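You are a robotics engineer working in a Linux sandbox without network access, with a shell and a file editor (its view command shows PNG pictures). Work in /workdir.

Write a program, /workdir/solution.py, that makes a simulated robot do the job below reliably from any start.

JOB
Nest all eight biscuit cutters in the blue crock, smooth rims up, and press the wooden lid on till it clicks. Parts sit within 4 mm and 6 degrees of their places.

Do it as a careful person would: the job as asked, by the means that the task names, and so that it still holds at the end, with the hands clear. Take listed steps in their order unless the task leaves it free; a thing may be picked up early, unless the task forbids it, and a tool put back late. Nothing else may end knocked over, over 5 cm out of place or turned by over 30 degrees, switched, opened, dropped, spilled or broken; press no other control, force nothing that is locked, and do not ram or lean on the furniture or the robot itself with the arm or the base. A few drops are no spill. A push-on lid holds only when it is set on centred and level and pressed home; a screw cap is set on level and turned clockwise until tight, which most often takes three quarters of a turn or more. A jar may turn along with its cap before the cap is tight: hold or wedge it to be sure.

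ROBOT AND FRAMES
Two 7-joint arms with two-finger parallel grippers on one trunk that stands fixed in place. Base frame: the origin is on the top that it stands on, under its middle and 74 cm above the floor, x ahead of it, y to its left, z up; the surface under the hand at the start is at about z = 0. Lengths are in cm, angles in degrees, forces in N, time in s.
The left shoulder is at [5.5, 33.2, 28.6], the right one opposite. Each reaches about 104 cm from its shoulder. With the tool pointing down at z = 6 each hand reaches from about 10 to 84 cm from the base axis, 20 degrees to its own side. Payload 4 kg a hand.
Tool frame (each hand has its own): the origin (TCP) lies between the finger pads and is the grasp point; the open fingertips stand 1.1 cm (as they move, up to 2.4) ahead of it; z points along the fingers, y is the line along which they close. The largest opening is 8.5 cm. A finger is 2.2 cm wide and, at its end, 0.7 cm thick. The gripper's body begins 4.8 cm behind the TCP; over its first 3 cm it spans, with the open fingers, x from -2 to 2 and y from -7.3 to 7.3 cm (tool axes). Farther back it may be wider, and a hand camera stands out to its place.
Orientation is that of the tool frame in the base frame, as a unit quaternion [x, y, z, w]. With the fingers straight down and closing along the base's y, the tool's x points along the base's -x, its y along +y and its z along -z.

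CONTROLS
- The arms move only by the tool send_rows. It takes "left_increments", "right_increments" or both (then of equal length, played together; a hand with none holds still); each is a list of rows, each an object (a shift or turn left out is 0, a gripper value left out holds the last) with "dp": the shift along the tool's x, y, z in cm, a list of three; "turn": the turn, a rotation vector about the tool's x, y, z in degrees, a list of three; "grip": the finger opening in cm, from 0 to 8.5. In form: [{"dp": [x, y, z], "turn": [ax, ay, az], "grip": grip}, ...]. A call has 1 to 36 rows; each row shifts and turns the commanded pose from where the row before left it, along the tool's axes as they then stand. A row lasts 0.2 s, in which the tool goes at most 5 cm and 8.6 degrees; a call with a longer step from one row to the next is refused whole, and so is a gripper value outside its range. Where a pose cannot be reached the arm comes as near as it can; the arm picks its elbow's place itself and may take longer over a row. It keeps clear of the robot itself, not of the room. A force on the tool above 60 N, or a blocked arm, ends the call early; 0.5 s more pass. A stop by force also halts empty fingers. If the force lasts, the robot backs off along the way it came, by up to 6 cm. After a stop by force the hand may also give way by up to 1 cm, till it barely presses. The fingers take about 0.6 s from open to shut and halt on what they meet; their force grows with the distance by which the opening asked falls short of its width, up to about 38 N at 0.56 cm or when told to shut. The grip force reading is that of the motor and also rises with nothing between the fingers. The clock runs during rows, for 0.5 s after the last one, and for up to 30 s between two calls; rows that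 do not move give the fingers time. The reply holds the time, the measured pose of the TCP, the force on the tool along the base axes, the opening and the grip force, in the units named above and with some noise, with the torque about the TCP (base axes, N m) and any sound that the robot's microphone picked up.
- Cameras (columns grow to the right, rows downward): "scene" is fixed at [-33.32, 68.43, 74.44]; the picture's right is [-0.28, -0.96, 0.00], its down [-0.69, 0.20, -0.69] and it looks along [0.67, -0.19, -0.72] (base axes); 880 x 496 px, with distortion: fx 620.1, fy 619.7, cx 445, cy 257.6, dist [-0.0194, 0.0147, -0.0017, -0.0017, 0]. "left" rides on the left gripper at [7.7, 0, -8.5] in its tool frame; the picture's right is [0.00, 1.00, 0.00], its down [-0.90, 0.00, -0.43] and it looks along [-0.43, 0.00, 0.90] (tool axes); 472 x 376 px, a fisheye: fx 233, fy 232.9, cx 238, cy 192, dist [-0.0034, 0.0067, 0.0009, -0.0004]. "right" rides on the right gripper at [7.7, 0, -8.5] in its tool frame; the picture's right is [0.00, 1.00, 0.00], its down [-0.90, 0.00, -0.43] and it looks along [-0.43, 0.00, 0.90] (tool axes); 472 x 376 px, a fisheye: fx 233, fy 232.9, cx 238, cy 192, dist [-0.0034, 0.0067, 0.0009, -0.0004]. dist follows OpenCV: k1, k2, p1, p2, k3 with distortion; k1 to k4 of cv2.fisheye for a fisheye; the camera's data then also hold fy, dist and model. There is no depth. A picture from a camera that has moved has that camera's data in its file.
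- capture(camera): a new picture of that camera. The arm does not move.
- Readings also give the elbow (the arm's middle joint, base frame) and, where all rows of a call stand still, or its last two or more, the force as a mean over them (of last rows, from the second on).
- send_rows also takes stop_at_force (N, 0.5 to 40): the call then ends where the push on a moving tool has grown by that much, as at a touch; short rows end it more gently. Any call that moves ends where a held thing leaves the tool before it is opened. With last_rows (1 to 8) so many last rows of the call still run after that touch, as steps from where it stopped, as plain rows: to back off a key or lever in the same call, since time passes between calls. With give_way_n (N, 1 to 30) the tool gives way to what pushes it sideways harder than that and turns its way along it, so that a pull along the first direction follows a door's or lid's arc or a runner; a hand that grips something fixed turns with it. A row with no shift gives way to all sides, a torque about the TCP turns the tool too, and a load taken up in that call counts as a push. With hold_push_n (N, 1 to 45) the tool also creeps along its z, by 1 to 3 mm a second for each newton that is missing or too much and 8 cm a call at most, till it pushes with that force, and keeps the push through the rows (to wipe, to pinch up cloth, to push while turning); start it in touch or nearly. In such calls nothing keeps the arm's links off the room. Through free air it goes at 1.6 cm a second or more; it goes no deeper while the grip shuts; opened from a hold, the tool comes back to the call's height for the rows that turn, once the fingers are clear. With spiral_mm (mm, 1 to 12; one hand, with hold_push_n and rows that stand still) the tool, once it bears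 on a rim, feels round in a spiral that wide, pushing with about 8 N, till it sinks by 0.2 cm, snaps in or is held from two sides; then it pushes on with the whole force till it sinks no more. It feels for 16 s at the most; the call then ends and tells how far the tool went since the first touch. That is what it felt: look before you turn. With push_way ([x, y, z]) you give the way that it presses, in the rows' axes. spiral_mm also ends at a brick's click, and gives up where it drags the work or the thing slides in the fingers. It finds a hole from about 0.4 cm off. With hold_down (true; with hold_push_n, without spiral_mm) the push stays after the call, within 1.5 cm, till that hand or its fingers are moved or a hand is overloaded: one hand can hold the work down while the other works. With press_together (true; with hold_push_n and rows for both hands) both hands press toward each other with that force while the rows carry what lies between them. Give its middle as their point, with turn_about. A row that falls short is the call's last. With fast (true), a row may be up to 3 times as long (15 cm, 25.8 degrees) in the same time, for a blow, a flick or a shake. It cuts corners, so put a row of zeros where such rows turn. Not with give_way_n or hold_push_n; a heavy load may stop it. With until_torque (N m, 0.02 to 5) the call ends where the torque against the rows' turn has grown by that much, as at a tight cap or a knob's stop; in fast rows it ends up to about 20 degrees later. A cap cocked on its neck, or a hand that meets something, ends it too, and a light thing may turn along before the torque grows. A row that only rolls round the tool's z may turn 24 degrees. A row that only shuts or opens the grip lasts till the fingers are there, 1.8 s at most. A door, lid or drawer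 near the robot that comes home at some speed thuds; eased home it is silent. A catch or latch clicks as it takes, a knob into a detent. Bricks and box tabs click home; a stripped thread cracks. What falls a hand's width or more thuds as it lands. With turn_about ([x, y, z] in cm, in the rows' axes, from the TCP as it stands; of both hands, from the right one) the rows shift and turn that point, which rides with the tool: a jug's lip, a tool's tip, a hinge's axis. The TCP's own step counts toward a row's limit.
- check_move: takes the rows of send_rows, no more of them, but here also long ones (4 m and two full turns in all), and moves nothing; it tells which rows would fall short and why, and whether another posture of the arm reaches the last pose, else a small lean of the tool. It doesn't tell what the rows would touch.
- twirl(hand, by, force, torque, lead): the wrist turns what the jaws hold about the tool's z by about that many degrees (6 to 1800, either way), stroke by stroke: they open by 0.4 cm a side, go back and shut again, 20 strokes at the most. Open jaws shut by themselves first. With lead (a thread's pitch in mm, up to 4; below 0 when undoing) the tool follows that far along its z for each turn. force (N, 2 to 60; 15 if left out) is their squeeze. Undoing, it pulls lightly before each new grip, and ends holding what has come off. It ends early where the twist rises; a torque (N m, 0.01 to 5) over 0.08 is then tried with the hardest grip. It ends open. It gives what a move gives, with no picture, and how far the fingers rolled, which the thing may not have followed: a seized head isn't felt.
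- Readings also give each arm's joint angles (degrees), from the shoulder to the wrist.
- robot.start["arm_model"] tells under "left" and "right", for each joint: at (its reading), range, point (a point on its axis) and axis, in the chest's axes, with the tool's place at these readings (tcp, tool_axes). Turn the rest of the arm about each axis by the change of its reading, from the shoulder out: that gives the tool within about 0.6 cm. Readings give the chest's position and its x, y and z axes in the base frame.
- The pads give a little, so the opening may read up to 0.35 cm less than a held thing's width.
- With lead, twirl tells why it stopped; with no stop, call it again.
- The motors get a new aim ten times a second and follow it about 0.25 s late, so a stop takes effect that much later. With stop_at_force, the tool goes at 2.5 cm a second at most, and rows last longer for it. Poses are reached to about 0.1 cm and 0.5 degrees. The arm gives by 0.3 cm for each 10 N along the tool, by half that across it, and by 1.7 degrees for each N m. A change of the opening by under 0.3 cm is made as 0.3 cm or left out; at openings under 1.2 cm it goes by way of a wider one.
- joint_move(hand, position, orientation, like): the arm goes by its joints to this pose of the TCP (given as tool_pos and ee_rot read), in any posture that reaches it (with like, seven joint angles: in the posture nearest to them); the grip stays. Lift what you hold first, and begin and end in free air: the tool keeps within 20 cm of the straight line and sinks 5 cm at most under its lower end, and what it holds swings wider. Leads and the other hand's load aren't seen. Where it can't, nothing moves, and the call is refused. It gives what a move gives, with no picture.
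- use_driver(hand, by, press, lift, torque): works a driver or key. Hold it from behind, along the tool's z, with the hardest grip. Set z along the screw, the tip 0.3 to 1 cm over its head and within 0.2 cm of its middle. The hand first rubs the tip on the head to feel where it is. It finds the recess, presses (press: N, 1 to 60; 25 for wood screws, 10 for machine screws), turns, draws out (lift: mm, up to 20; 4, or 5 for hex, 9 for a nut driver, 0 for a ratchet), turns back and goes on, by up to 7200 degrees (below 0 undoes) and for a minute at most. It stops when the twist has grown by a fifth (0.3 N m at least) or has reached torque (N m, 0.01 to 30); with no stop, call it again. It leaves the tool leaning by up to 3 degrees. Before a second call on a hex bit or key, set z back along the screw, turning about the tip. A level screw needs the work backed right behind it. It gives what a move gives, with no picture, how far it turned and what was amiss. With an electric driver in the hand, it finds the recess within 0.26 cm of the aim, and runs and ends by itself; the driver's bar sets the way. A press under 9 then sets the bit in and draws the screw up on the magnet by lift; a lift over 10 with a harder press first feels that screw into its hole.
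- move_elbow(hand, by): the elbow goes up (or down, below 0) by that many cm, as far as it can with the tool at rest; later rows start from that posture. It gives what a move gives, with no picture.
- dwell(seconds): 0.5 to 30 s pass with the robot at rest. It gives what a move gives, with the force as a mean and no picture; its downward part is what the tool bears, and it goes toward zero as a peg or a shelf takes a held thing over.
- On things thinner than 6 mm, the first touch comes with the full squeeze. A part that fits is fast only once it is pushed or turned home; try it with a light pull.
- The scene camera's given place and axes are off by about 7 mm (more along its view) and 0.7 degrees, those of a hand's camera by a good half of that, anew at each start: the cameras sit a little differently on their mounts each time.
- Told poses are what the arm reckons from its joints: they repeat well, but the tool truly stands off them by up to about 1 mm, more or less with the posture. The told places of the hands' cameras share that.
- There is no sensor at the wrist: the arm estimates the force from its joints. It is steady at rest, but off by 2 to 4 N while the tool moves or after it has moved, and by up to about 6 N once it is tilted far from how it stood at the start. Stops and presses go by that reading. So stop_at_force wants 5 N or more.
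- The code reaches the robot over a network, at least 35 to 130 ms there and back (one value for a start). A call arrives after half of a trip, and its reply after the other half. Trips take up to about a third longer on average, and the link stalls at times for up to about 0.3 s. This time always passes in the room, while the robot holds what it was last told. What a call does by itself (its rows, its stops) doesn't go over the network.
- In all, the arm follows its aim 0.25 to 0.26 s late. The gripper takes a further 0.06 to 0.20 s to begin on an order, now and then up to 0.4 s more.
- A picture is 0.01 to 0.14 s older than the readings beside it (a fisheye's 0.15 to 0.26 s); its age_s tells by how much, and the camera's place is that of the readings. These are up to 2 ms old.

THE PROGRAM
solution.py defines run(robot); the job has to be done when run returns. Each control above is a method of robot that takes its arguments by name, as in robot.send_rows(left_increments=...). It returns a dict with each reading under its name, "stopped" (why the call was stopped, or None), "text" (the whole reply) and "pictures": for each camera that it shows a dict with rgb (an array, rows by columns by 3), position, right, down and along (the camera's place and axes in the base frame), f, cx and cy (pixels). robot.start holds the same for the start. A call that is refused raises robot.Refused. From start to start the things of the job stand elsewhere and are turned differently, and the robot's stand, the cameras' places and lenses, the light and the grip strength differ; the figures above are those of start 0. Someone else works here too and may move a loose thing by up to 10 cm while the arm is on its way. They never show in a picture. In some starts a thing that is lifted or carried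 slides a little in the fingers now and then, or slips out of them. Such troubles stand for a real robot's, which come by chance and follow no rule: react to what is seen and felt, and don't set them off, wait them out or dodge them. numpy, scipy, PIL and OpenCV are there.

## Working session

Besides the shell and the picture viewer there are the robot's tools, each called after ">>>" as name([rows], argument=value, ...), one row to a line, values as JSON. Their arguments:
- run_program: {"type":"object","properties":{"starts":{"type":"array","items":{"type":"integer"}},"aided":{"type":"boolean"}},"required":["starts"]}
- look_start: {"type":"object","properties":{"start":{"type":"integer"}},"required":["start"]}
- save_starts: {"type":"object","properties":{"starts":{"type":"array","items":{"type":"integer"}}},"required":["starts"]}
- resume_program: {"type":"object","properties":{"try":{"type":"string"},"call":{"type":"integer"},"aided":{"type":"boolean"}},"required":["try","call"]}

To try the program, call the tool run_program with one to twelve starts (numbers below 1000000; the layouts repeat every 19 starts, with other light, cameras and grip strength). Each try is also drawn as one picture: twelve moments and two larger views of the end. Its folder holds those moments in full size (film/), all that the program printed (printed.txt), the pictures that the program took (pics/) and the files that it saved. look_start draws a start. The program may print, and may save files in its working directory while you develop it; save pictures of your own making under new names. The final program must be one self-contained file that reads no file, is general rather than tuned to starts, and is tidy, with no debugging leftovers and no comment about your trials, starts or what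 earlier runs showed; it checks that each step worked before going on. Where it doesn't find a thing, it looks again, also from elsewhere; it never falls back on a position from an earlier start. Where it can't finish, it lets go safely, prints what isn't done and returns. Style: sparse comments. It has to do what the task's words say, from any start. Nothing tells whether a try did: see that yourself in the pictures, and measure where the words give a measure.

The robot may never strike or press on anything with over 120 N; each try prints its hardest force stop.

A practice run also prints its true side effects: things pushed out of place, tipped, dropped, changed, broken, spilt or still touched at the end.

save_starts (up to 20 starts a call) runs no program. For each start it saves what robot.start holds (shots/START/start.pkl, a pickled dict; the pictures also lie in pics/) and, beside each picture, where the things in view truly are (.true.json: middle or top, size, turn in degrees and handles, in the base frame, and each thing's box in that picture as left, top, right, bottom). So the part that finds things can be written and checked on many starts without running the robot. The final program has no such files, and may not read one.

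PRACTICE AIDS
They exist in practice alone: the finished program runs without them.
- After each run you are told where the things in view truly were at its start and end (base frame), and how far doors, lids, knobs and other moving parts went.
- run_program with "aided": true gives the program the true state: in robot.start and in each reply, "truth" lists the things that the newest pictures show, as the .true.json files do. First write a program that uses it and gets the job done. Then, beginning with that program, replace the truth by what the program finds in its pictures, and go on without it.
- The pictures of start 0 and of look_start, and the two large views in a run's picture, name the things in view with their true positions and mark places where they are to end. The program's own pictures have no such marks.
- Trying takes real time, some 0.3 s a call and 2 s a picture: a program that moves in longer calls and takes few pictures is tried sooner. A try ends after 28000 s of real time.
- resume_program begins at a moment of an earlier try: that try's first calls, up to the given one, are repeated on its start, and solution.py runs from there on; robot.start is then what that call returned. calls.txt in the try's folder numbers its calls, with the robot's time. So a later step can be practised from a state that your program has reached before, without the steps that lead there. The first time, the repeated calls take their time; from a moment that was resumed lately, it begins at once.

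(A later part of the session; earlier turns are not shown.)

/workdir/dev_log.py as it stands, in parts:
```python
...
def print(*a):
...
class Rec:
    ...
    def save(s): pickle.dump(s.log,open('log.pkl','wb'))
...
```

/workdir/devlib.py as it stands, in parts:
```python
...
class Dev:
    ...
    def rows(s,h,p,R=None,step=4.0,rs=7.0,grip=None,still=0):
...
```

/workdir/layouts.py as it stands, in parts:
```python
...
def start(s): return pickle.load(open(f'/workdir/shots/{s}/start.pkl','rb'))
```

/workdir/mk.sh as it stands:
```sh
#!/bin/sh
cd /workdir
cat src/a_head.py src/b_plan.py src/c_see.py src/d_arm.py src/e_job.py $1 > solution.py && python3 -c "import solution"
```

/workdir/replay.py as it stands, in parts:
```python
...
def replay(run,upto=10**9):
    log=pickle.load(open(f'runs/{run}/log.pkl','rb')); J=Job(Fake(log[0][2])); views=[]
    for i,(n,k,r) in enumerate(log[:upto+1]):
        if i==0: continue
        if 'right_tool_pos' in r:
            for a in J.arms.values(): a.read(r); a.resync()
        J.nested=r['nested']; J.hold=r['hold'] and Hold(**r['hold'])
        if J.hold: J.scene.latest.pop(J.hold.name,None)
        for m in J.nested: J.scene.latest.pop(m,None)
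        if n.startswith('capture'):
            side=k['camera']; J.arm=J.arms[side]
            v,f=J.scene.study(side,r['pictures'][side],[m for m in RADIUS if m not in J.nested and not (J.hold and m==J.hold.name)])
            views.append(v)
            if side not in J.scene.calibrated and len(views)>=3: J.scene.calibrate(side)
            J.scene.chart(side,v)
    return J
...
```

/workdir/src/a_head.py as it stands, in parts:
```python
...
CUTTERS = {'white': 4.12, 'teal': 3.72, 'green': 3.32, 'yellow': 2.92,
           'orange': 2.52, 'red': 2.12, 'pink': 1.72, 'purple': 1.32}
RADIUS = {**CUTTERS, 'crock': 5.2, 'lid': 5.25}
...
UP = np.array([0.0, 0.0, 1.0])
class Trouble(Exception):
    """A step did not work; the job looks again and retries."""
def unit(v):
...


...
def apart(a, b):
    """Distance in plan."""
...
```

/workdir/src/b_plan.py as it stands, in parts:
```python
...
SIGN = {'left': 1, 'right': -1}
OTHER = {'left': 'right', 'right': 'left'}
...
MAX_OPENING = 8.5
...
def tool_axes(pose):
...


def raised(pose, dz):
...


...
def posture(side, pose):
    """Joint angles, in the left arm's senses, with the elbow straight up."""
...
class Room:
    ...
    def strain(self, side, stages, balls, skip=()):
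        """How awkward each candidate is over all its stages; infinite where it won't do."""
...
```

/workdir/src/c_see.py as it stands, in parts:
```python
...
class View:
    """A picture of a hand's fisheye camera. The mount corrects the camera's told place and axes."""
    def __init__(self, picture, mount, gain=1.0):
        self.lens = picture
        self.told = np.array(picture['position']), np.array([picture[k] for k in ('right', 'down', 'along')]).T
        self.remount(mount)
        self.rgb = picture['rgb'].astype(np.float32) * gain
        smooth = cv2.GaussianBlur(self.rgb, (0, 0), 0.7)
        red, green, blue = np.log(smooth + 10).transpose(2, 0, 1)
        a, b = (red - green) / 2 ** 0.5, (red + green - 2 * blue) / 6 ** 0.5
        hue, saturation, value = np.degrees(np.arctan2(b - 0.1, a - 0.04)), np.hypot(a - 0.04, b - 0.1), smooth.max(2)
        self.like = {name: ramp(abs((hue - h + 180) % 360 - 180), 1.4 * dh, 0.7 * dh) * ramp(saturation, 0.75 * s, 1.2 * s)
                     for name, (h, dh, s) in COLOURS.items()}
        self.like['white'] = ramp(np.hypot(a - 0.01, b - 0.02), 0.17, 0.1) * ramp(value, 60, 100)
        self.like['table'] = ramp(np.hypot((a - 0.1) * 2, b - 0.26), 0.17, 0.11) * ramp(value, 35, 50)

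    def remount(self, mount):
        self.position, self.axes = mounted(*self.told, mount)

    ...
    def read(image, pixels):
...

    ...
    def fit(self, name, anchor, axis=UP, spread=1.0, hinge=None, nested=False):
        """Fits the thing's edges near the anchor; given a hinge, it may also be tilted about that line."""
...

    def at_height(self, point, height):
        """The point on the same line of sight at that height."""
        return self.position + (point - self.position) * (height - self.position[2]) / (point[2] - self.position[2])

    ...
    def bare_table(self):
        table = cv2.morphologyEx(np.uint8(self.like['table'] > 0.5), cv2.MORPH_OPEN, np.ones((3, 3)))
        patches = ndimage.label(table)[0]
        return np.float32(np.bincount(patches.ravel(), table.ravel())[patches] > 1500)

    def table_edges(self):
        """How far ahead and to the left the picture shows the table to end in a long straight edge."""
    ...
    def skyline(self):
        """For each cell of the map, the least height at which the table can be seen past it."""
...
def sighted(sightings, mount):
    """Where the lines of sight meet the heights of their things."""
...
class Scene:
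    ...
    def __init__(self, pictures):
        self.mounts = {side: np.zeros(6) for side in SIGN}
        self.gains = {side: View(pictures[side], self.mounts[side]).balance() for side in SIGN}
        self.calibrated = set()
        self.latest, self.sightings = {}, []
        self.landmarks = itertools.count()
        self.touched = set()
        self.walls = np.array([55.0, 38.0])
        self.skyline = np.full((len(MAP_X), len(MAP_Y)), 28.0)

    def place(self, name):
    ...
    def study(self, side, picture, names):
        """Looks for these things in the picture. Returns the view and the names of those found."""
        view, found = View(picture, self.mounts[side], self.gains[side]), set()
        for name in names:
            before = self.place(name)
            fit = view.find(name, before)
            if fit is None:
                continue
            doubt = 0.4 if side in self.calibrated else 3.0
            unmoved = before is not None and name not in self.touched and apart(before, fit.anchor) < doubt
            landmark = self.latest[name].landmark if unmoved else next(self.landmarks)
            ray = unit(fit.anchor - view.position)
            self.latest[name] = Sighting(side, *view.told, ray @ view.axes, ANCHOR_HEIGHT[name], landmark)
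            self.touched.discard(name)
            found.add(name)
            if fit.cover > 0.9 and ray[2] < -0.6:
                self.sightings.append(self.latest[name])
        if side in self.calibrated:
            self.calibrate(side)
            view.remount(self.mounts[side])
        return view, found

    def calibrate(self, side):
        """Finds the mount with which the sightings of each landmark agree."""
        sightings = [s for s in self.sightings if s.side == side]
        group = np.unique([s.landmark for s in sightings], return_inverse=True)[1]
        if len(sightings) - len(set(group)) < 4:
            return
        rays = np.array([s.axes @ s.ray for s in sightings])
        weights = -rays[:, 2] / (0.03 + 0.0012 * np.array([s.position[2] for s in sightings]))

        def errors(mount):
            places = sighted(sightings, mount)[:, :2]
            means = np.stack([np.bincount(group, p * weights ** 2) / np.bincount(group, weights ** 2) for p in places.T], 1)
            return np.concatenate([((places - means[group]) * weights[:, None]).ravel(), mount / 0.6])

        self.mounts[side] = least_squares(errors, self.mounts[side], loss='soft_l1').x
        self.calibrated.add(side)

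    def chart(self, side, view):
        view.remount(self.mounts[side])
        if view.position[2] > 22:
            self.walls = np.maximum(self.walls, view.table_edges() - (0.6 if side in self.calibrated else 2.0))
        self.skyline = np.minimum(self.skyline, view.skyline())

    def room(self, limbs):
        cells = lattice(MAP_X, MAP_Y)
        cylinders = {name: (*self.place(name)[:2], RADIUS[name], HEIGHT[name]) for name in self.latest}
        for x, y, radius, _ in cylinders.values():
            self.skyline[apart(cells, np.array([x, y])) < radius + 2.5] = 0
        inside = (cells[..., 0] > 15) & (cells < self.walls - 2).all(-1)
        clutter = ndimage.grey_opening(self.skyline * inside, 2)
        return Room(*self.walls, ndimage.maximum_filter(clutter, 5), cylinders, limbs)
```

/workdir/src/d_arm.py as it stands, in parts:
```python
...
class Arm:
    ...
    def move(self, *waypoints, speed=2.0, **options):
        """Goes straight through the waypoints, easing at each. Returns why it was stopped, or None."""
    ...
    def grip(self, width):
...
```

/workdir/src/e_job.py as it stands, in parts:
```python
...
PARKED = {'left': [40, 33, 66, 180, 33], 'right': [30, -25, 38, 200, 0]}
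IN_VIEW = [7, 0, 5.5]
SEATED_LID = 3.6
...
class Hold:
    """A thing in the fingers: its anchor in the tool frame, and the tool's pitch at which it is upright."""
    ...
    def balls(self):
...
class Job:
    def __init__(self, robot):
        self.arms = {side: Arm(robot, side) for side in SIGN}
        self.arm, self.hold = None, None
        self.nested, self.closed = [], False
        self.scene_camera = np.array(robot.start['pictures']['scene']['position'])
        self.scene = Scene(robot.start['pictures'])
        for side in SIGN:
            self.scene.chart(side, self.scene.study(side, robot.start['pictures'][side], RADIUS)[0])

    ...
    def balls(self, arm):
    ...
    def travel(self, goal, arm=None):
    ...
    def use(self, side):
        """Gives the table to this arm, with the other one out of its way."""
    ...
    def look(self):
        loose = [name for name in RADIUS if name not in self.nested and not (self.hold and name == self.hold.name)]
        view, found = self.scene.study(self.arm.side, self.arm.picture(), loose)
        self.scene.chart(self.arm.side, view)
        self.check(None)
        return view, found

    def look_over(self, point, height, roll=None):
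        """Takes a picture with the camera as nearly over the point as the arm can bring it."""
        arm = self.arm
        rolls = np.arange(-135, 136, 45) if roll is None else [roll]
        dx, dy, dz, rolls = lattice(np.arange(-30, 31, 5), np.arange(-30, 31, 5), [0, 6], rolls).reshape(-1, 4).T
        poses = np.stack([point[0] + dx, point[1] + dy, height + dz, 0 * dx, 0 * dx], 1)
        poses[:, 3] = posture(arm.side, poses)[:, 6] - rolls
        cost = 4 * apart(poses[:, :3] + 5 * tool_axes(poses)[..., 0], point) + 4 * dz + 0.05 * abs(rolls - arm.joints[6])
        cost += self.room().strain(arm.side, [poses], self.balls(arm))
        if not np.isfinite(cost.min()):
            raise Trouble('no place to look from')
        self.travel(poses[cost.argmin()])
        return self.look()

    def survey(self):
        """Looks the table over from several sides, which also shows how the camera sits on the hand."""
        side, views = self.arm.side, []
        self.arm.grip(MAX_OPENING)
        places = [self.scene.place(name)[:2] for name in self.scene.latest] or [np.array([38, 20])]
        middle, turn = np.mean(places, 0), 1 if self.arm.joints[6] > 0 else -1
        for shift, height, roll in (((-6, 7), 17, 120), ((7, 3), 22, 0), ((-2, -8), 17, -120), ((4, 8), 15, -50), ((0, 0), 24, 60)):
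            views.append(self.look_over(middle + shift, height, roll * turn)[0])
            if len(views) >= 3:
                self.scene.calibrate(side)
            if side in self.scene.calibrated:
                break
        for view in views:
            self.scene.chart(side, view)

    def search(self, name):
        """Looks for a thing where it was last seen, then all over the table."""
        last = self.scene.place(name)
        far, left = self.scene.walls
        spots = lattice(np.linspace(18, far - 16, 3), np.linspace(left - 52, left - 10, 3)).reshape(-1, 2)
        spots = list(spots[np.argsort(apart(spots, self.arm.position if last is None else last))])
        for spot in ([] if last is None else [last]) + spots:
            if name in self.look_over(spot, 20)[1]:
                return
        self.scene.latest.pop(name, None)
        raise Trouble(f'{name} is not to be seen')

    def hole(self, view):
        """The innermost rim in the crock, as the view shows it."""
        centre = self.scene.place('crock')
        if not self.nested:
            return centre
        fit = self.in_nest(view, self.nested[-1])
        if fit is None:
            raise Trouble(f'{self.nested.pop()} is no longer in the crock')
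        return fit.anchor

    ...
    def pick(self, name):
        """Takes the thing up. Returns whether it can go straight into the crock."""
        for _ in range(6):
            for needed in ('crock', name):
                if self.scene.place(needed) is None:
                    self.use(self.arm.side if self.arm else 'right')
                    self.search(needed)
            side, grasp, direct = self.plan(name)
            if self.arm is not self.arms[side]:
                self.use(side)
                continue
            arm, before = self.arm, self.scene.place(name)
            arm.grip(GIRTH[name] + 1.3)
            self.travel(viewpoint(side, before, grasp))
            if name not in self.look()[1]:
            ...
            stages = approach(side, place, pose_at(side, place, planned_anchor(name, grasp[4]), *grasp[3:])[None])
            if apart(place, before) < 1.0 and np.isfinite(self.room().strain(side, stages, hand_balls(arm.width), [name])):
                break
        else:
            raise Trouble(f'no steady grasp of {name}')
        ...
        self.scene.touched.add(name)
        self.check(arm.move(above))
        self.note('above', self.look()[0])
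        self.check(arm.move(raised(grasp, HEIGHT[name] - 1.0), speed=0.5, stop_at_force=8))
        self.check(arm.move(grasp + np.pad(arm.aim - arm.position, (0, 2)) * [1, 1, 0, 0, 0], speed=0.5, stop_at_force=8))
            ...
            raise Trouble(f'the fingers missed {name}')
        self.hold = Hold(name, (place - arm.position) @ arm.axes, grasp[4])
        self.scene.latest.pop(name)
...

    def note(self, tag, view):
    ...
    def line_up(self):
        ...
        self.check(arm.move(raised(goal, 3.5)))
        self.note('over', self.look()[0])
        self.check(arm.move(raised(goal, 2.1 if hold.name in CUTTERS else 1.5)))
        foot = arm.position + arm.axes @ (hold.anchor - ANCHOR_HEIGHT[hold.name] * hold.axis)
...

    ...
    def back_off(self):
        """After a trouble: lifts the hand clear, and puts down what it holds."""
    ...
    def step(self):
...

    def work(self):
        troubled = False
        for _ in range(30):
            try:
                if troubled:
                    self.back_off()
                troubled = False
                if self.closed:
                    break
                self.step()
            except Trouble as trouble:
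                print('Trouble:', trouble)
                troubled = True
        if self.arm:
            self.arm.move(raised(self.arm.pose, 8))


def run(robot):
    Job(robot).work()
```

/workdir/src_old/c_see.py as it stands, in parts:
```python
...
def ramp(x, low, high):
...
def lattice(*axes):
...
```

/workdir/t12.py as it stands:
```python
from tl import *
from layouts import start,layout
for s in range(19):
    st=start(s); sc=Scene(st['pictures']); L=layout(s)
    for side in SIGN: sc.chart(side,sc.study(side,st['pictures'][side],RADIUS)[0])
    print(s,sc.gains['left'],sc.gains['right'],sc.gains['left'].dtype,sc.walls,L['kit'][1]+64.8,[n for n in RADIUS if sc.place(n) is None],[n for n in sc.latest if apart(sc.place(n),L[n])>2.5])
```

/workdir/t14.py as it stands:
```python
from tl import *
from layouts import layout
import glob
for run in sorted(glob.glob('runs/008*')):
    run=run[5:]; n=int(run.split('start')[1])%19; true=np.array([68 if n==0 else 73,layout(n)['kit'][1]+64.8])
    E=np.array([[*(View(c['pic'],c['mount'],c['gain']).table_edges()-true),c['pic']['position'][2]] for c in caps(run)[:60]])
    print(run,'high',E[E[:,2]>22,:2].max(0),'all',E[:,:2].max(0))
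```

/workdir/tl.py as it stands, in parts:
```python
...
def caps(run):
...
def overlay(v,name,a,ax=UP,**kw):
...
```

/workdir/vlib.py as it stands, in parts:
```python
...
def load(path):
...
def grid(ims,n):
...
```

View /workdir/v/a.png

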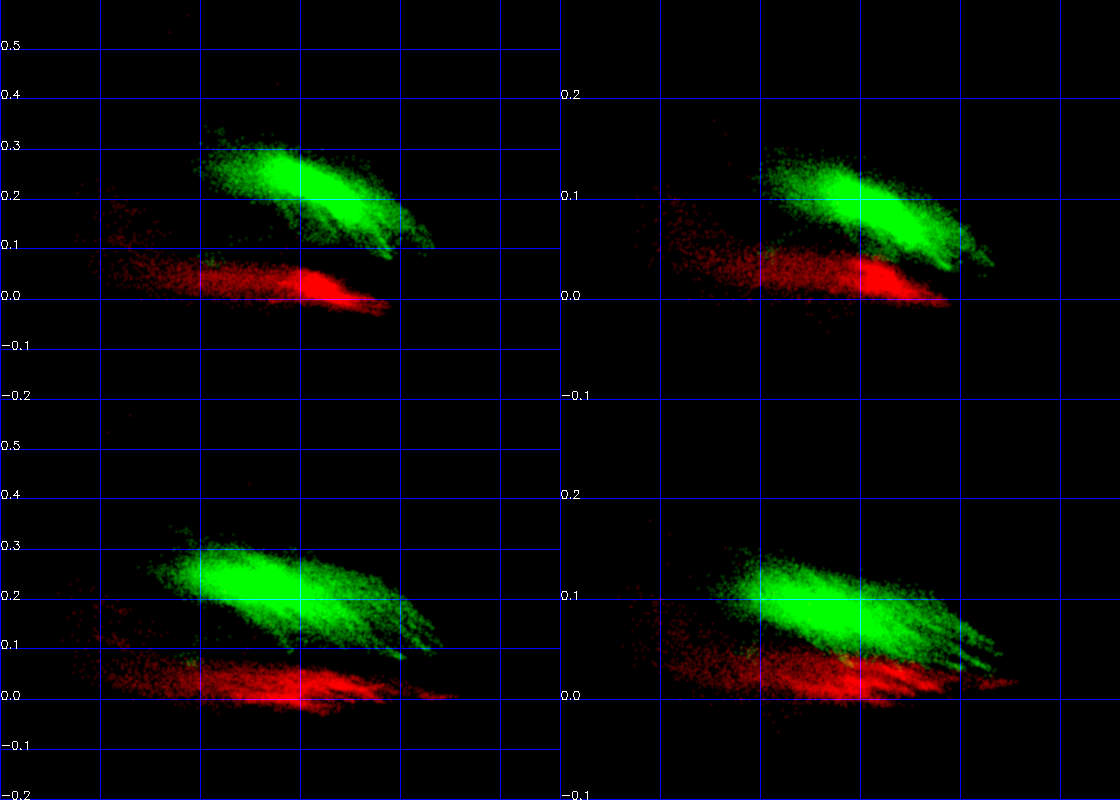

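```bash
cd /workdir && python3 - <<'EOF'
s=open('src/c_see.py').read()
old=s[s.index("        self.like['white'] = "):s.index("    def remount(self")]
new='''        self.table = (b > np.interp(value, [40, 100, 190], [0.21, 0.15, 0.065])) & (b < 0.42) & (abs(a - 0.42 * b) < 0.055)
        self.like['white'] = ramp(np.hypot(a - 0.01, b - 0.02), 0.17, 0.1) * ramp(value, 60, 100) * ~self.table

'''
s=s.replace(old,new).replace("np.uint8(self.like['table'] > 0.5)","np.uint8(self.table)")
open('src/c_see.py','w').write(s)
EOF
python3 t12.py | cut -c1-120 | awk '{$2=$3=$4=$5=$6=$7="";print}'; python3 t14.py; python3 replay.py 008_start29 125; cp v/a.png v/b.png
cat > t16.py <<'EOF'
from tl import *
ims=[]
for run,name in(('008_start37','pink'),('008_start32','pink'),('008_start32','purple'),('008_start37','purple')):
    for c in caps(run):
        if c['hold'] and c['hold']['name']==name and len(ims)<12:
            h=Hold(**c['hold']); s=c['side']; p=np.array(c['last'][s+'_tool_pos']); R=Rotation.from_quat(c['last'][s+'_ee_rot']).as_matrix()
            v=View(c['pic'],c['mount'],c['gain']); a=p+R@h.anchor; f=v.fit(name,a,R@h.axis,0.8)
            ims.append(overlay(v,name,f.anchor,f.axis,size=330,margin=1.2)); print(run,c['i'],(f.anchor-a)@R,f.score)
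save('v/a.png',grid(ims,4))
EOF
python3 t16.py
```

```text
0       float32 [67.5 79. ] 81.0 ['white', 'crock'] []
1       float32 [71.75 48.5 ] 51.0 ['white'] []
2       float32 [72.75 54. ] 56.0 [] []
3       float32 [73.25 44.5 ] 46.0 [] []
4       float32 [73.5 45.5] 46.0 [] []
5       float32 [72.25 43.75] 46.0 [] []
6       ] float32 [73.75 44.25] 46.0 [] []
7       float32 [73. 44.] 46.0 [] []
8       float32 [73. 54.5] 56.0 [] []
9       float32 [73.75 45. ] 46.0 ['white'] []
10       float32 [72.5 49.25] 51.0 [] []
11       float32 [73.5 44. ] 46.0 [] []
12       float32 [73. 43.75] 46.0 [] []
13       float32 [72.75 65.5 ] 66.0 [] []
14       ] float32 [72.5 44. ] 46.0 [] []
15       float32 [73. 74.] 76.0 ['crock'] []
16       float32 [72. 44.75] 46.0 [] []
17       float32 [72. 44.] 46.0 [] []
18       1.03] float32 [72.25 74.75] 76.0 ['white', 'teal', 'yellow'] []
008_start19 high [1.25 0.25] all [1.25 0.25]
008_start27 high [ 1.   -0.25] all [ 1.5  -0.25]
008_start29 high [1.5 0. ] all [1.75 0.  ]
008_start32 high [1.5  0.25] all [1.5  0.25]
008_start34 high [ 2.  -0.5] all [ 2.  -0.5]
008_start37 high [2.75 1.25] all [2.75 1.25]
[72.5 50.4]
008_start37 192 [-0.15 -0.03  0.11] 0.36318936944007874
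008_start37 197 [-0.13  0.05  0.16] 0.4883723258972168
008_start37 200 [-0.44  0.14  0.57] 0.4366976320743561
008_start32 240 [-0.33 -0.12  0.52] 0.2983822524547577
008_start32 245 [-0.3   0.09  0.36] 0.36498722434043884
008_start32 248 [-0.38  0.08  0.43] 0.3569165766239166
008_start32 268 [-0.28 -0.13  0.31] 0.5077056288719177
008_start32 273 [-0.25 -0.1   0.2 ] 0.45770058035850525
008_start32 276 [-0.15 -0.09  0.19] 0.4365522861480713
008_start37 220 [-0.23  0.08  0.24] 0.3686574399471283
008_start37 225 [-0.29  0.06  0.28] 0.48027053475379944
008_start37 228 [-0.06  0.05  0.08] 0.435200959444046
```

View /workdir/v/a.png

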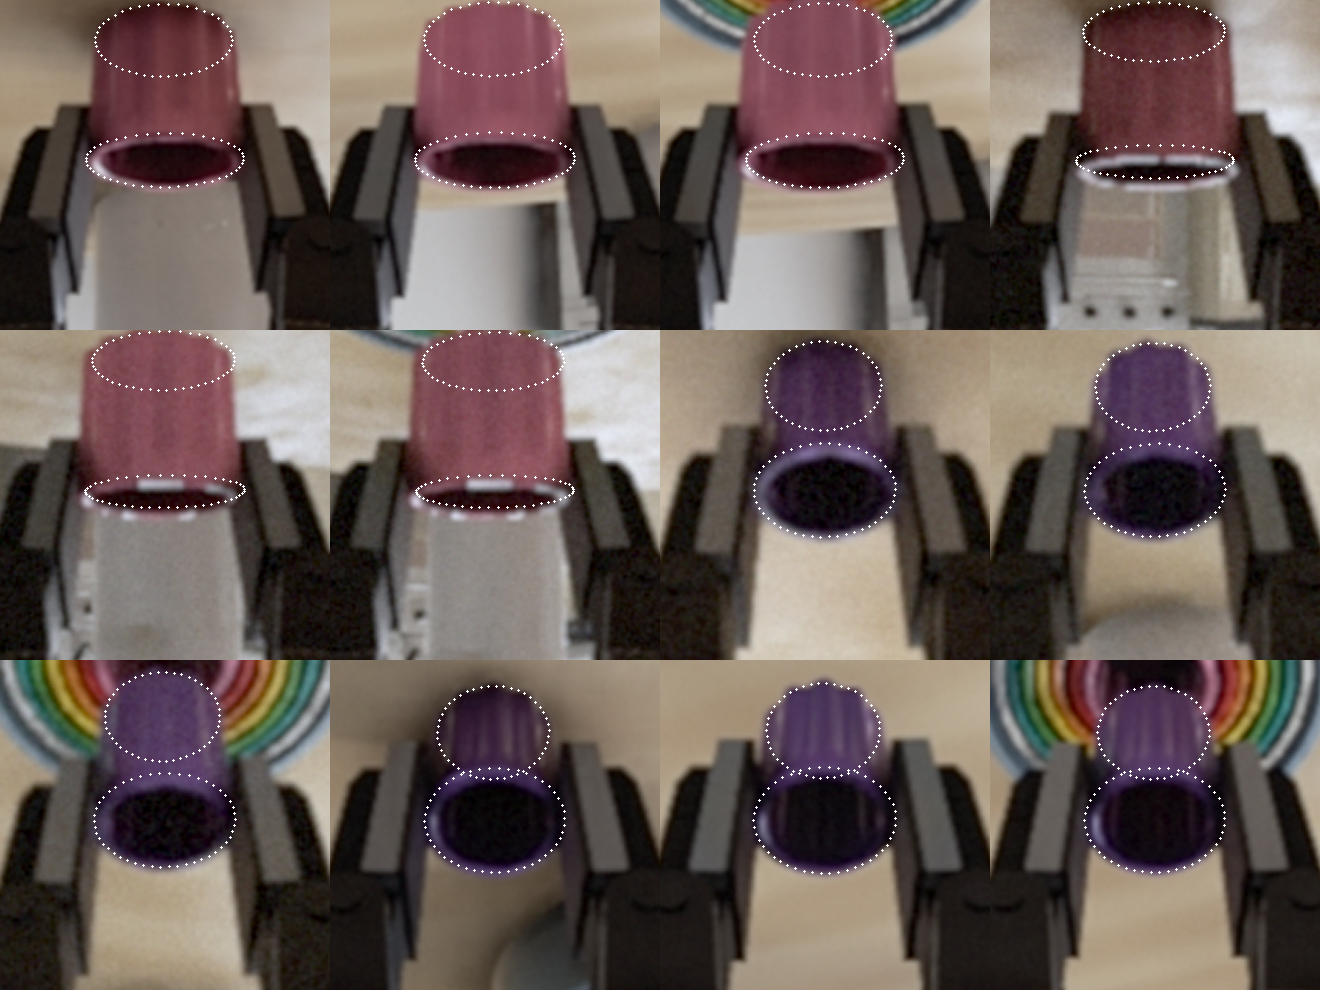

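View /workdir/v/b.png

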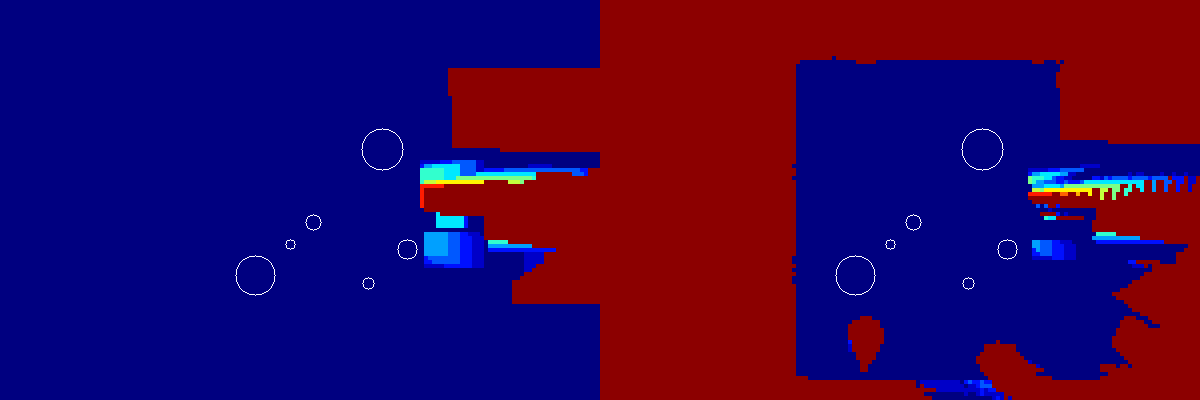

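```bash
cd /workdir && cat > t17.py <<'EOF'
from tl import *
import glob
rng=np.random.default_rng(0); rows={}
def test(v,name,a,ax,nested=False):
    f=v.fit(name,a,ax,0.6,nested=nested); ray=unit(a-v.position); d=f.anchor-a
    return f.score,f.cover,np.linalg.norm(d-ray*(d@ray)),d@ray
for run in sorted(glob.glob('runs/008*')):
    run=run[5:]
    if run.endswith('34'): continue
    C=caps(run); log=pickle.load(open(f'runs/{run}/log.pkl','rb'))
    for j,c in enumerate(C):
        s=c['side']; p=np.array(c['last'][s+'_tool_pos']); R=Rotation.from_quat(c['last'][s+'_ee_rot']).as_matrix()
        v=View(c['pic'],c['mount'],c['gain']); prev=log[c['i']-2][0]; jobs=[]
        if c['hold']:
            h=Hold(**c['hold']); jobs.append(('held' if h.name!='lid' else 'heldlid',h.name,p+R@h.anchor,R@h.axis))
            if prev.endswith('line_up/move') and 'crock' in c['T']: jobs.append(('crock' if h.name!='lid' else 'crocklid','crock',c['T']['crock'],UP))
        elif prev.endswith('pick/move'):
            name=next((n for n in CUTTERS if n not in c['nested']),'lid')
            if name in c['T'] and apart(c['T'][name],p)<2.5: jobs.append(('above',name,c['T'][name],UP))
        for kind,name,a,ax in jobs:
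            rows.setdefault(kind,[]).append((*test(v,name,a,ax),run,c['i'],name))
            for k in range(2):
                th=rng.uniform(0,7); d=rng.uniform(1,6)*np.array([np.cos(th),np.sin(th),0])
                rows.setdefault(kind+'_off',[]).append((*test(v,name,a+d,ax),run,c['i'],name,d))
for k,r in rows.items():
    A=np.array([x[:4] for x in r])
    if k.endswith('off'): print(k,len(A),'passing',[x for x in r if x[2]<0.3 and abs(x[3])<0.9 and x[0]>0.12])
    else: print(k,len(A),'min score',np.sort(A[:,0])[:4],'cover',np.sort(A[:,1])[:3],'across',np.sort(A[:,2])[-4:],'along',np.sort(A[:,3])[[0,1,-2,-1]])
EOF
time python3 t17.py
```

```text
above 42 min score [0.29 0.33 0.41 0.43] cover [0.53 0.58 0.77] across [0.17 0.18 0.19 0.21] along [-0.22 -0.16  0.55  0.82]
above_off 84 passing []
held 110 min score [0.28 0.3  0.32 0.34] cover [0.77 0.81 0.84] across [0.16 0.17 0.18 0.25] along [-0.19 -0.16  0.74  0.8 ]
held_off 220 passing [(0.19281220436096191, 0.703125, np.float64(0.25758889886049036), np.float64(0.6444134330354692), '008_start27', 223, 'pink', array([1.43, 0.01, 0.  ]))]
crock 36 min score [0.13 0.23 0.24 0.25] cover [0.25 0.56 0.56] across [0.16 0.26 0.27 0.45] along [-0.08  0.02  0.65  1.12]
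crock_off 72 passing []
heldlid 12 min score [0.25 0.3  0.31 0.33] cover [0.44 0.48 0.52] across [0.08 0.08 0.09 0.11] along [-0.01 -0.01  0.08  0.14]
heldlid_off 24 passing []
crocklid 4 min score [0.11 0.11 0.12 0.13] cover [0.22 0.25 0.27] across [0.11 0.12 0.26 0.33] along [-0.69 -0.09  0.27  0.56]
crocklid_off 8 passing []
real	0m24.933s
user	0m24.654s
sys	0m0.316s
```

```bash
cd /workdir && python3 - <<'EOF'
s=open('src/c_see.py').read()
s=s.replace('''    def at_height(self, point, height):''','''    def has(self, name, anchor, axis=UP, within=0.3, least=0.2):
        """Whether the thing shows where it is due."""
        fit, ray = self.fit(name, anchor, axis, 0.6), unit(anchor - self.position)
        depth = (fit.anchor - anchor) @ ray
        return fit.score > least and abs(depth) < 4 * within and np.linalg.norm(fit.anchor - anchor - depth * ray) < within

    def at_height(self, point, height):''')
open('src/c_see.py','w').write(s)

s=open('src/e_job.py').read()
def swap(a,b,new):
    global s
    i=s.index(a); j=s.index(b,i) if b else len(s)
    s=s[:i]+new+s[j:]
swap("    def look_over(self","    def survey(self",'''    def look_over(self, point, height, roll=None, within=40):
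        """Takes a picture with the camera as nearly over the point as the arm can bring it."""
        arm = self.arm
        rolls = np.arange(-135, 136, 45) if roll is None else [roll]
        dx, dy, dz, rolls = lattice(np.arange(-30, 31, 5), np.arange(-30, 31, 5), [0, 6], rolls).reshape(-1, 4).T
        poses = np.stack([point[0] + dx, point[1] + dy, height + dz, 0 * dx, 0 * dx], 1)
        poses[:, 3] = posture(arm.side, poses)[:, 6] - rolls
        off = apart(poses[:, :3] + 5 * tool_axes(poses)[..., 0], point)
        cost = np.where(off < within, 4 * off + 4 * dz + 0.05 * abs(rolls - arm.joints[6]), np.inf)
        cost += self.room().strain(arm.side, [poses], self.balls(arm))
        if not np.isfinite(cost.min()):
            return set()
        self.travel(poses[cost.argmin()])
        return self.look()[1]

''')
swap("    def survey(self","    def hole(self",'''    def survey(self):
        """Looks the table over from several sides, which also shows how the camera sits on the hand."""
        side = self.arm.side
        self.arm.grip(MAX_OPENING)
        middle = np.mean([self.scene.place(name)[:2] for name in self.scene.latest] or [self.scene.walls - 30], 0)
        turn = 1 if self.arm.joints[6] > 0 else -1
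        for count, (shift, height, roll) in enumerate(SURVEY):
            self.look_over(middle + shift, height, roll * turn)
            if count >= 2 and self.scene.calibrate(side):
                return

    def search(self, name):
        """Looks for a thing where it was last seen, then all over the table, if need be with the other arm."""
        last = self.scene.place(name)
        first = self.arm.side if self.arm else 'left' if self.scene.walls[1] > 60 else 'right'
        for side in [first] if self.hold else [first, OTHER[first]]:
            self.use(side)
            if last is None and self.scene.place(name) is not None:
                return
            far, left = self.scene.walls
            spots = lattice(np.linspace(15, far - 16, 3), np.linspace(left - 54, left - 12, 3)).reshape(-1, 2)
            spots = list(spots[np.argsort(apart(spots, self.arm.position if last is None else last))])
            for spot in ([] if last is None else [last]) + spots:
                if name in self.look_over(spot, 20, within=18):
                    return
        self.scene.latest.pop(name, None)
        raise Trouble(f'{name} is not to be seen')

''')
s=s.replace("IN_VIEW = ","SURVEY = [((-6, 7), 17, 120), ((7, 3), 22, 0), ((-2, -8), 17, -120), ((4, 8), 15, -50), ((0, 0), 24, 60)]\nIN_VIEW = ")
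s=s.replace('''                    self.use(self.arm.side if self.arm else 'right')
''','')
s=s.replace('''        self.note('above', self.look()[0])
''','''        if not self.look()[0].has(name, place):
            raise Trouble(f'{name} is no longer under the hand')
''')
s=s.replace("self.hold = Hold(name, (place - arm.position) @ arm.axes, grasp[4])","self.hold = Hold(name, (place - arm.position) @ arm.axes * [1, 0, 1], grasp[4])")
s=s.replace('''        self.note('over', self.look()[0])
''','''        view = self.look()[0]
        self.note('over', view)
        if hold.name in CUTTERS and not view.has('crock', self.scene.place('crock'), within=0.7, least=0.1):
            raise Trouble('the crock is no longer under the hand')
''')
swap("    def work(self","def run(",'''    def work(self):
        troubles = 0
        while not self.closed and troubles < 6:
            done = len(self.nested)
            try:
                self.step()
            except Trouble as trouble:
                print('Trouble:', trouble)
                troubles += 1
                try:
                    self.back_off()
                except Trouble as trouble:
                    print('Trouble:', trouble)
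            if len(self.nested) > done:
                troubles = 0
        if self.arm:
            self.arm.move(raised(self.arm.pose, 8))
        print('DONE' if self.closed else 'NOT DONE')


''')
open('src/e_job.py','w').write(s)

s=open('src/c_see.py').read()
swap("    def calibrate(self","    def room(self",'''    def calibrate(self, side):
        """Finds the mount with which the sightings of each landmark agree. Returns whether there are enough."""
        sightings = [s for s in self.sightings if s.side == side]
        group = np.unique([s.landmark for s in sightings], return_inverse=True)[1]
        if len(sightings) - len(set(group)) < 4:
            return False
        rays = np.array([s.axes @ s.ray for s in sightings])
        weights = -rays[:, 2] / (0.03 + 0.0012 * np.array([s.position[2] for s in sightings]))

        def errors(mount):
            places = sighted(sightings, mount)[:, :2]
            means = np.stack([np.bincount(group, p * weights ** 2) / np.bincount(group, weights ** 2) for p in places.T], 1)
            return np.concatenate([((places - means[group]) * weights[:, None]).ravel(), mount / 0.6])

        self.mounts[side] = least_squares(errors, self.mounts[side], loss='soft_l1').x
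        if side not in self.calibrated:
            self.calibrated.add(side)
            for view in self.charted[side]:
                self.chart(side, view)
        return True

    def chart(self, side, view):
        view.remount(self.mounts[side])
        if side not in self.calibrated:
            self.charted[side].append(view)
        if view.position[2] > 22:
            self.walls = np.maximum(self.walls, view.table_edges() - (0.6 if side in self.calibrated else 2.2))
        self.skyline = np.minimum(self.skyline, view.skyline())

''')
s=s.replace("        self.calibrated = set()\n","        self.calibrated, self.charted = set(), {side: [] for side in SIGN}\n")
s=s.replace('''            view.remount(self.mounts[side])
        return view, found''','''        self.chart(side, view)
        return view, found''')
open('src/c_see.py','w').write(s)
s=open('src/e_job.py').read()
s=s.replace("        self.scene.chart(self.arm.side, view)\n","")
s=s.replace("self.scene.chart(side, self.scene.study(side, robot.start['pictures'][side], RADIUS)[0])","self.scene.study(side, robot.start['pictures'][side], RADIUS)")
open('src/e_job.py','w').write(s)
EOF
sed -i 's/            J.scene.chart(side,v)//' replay.py
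./mk.sh dev_log.py
```

```text
(no output)
```

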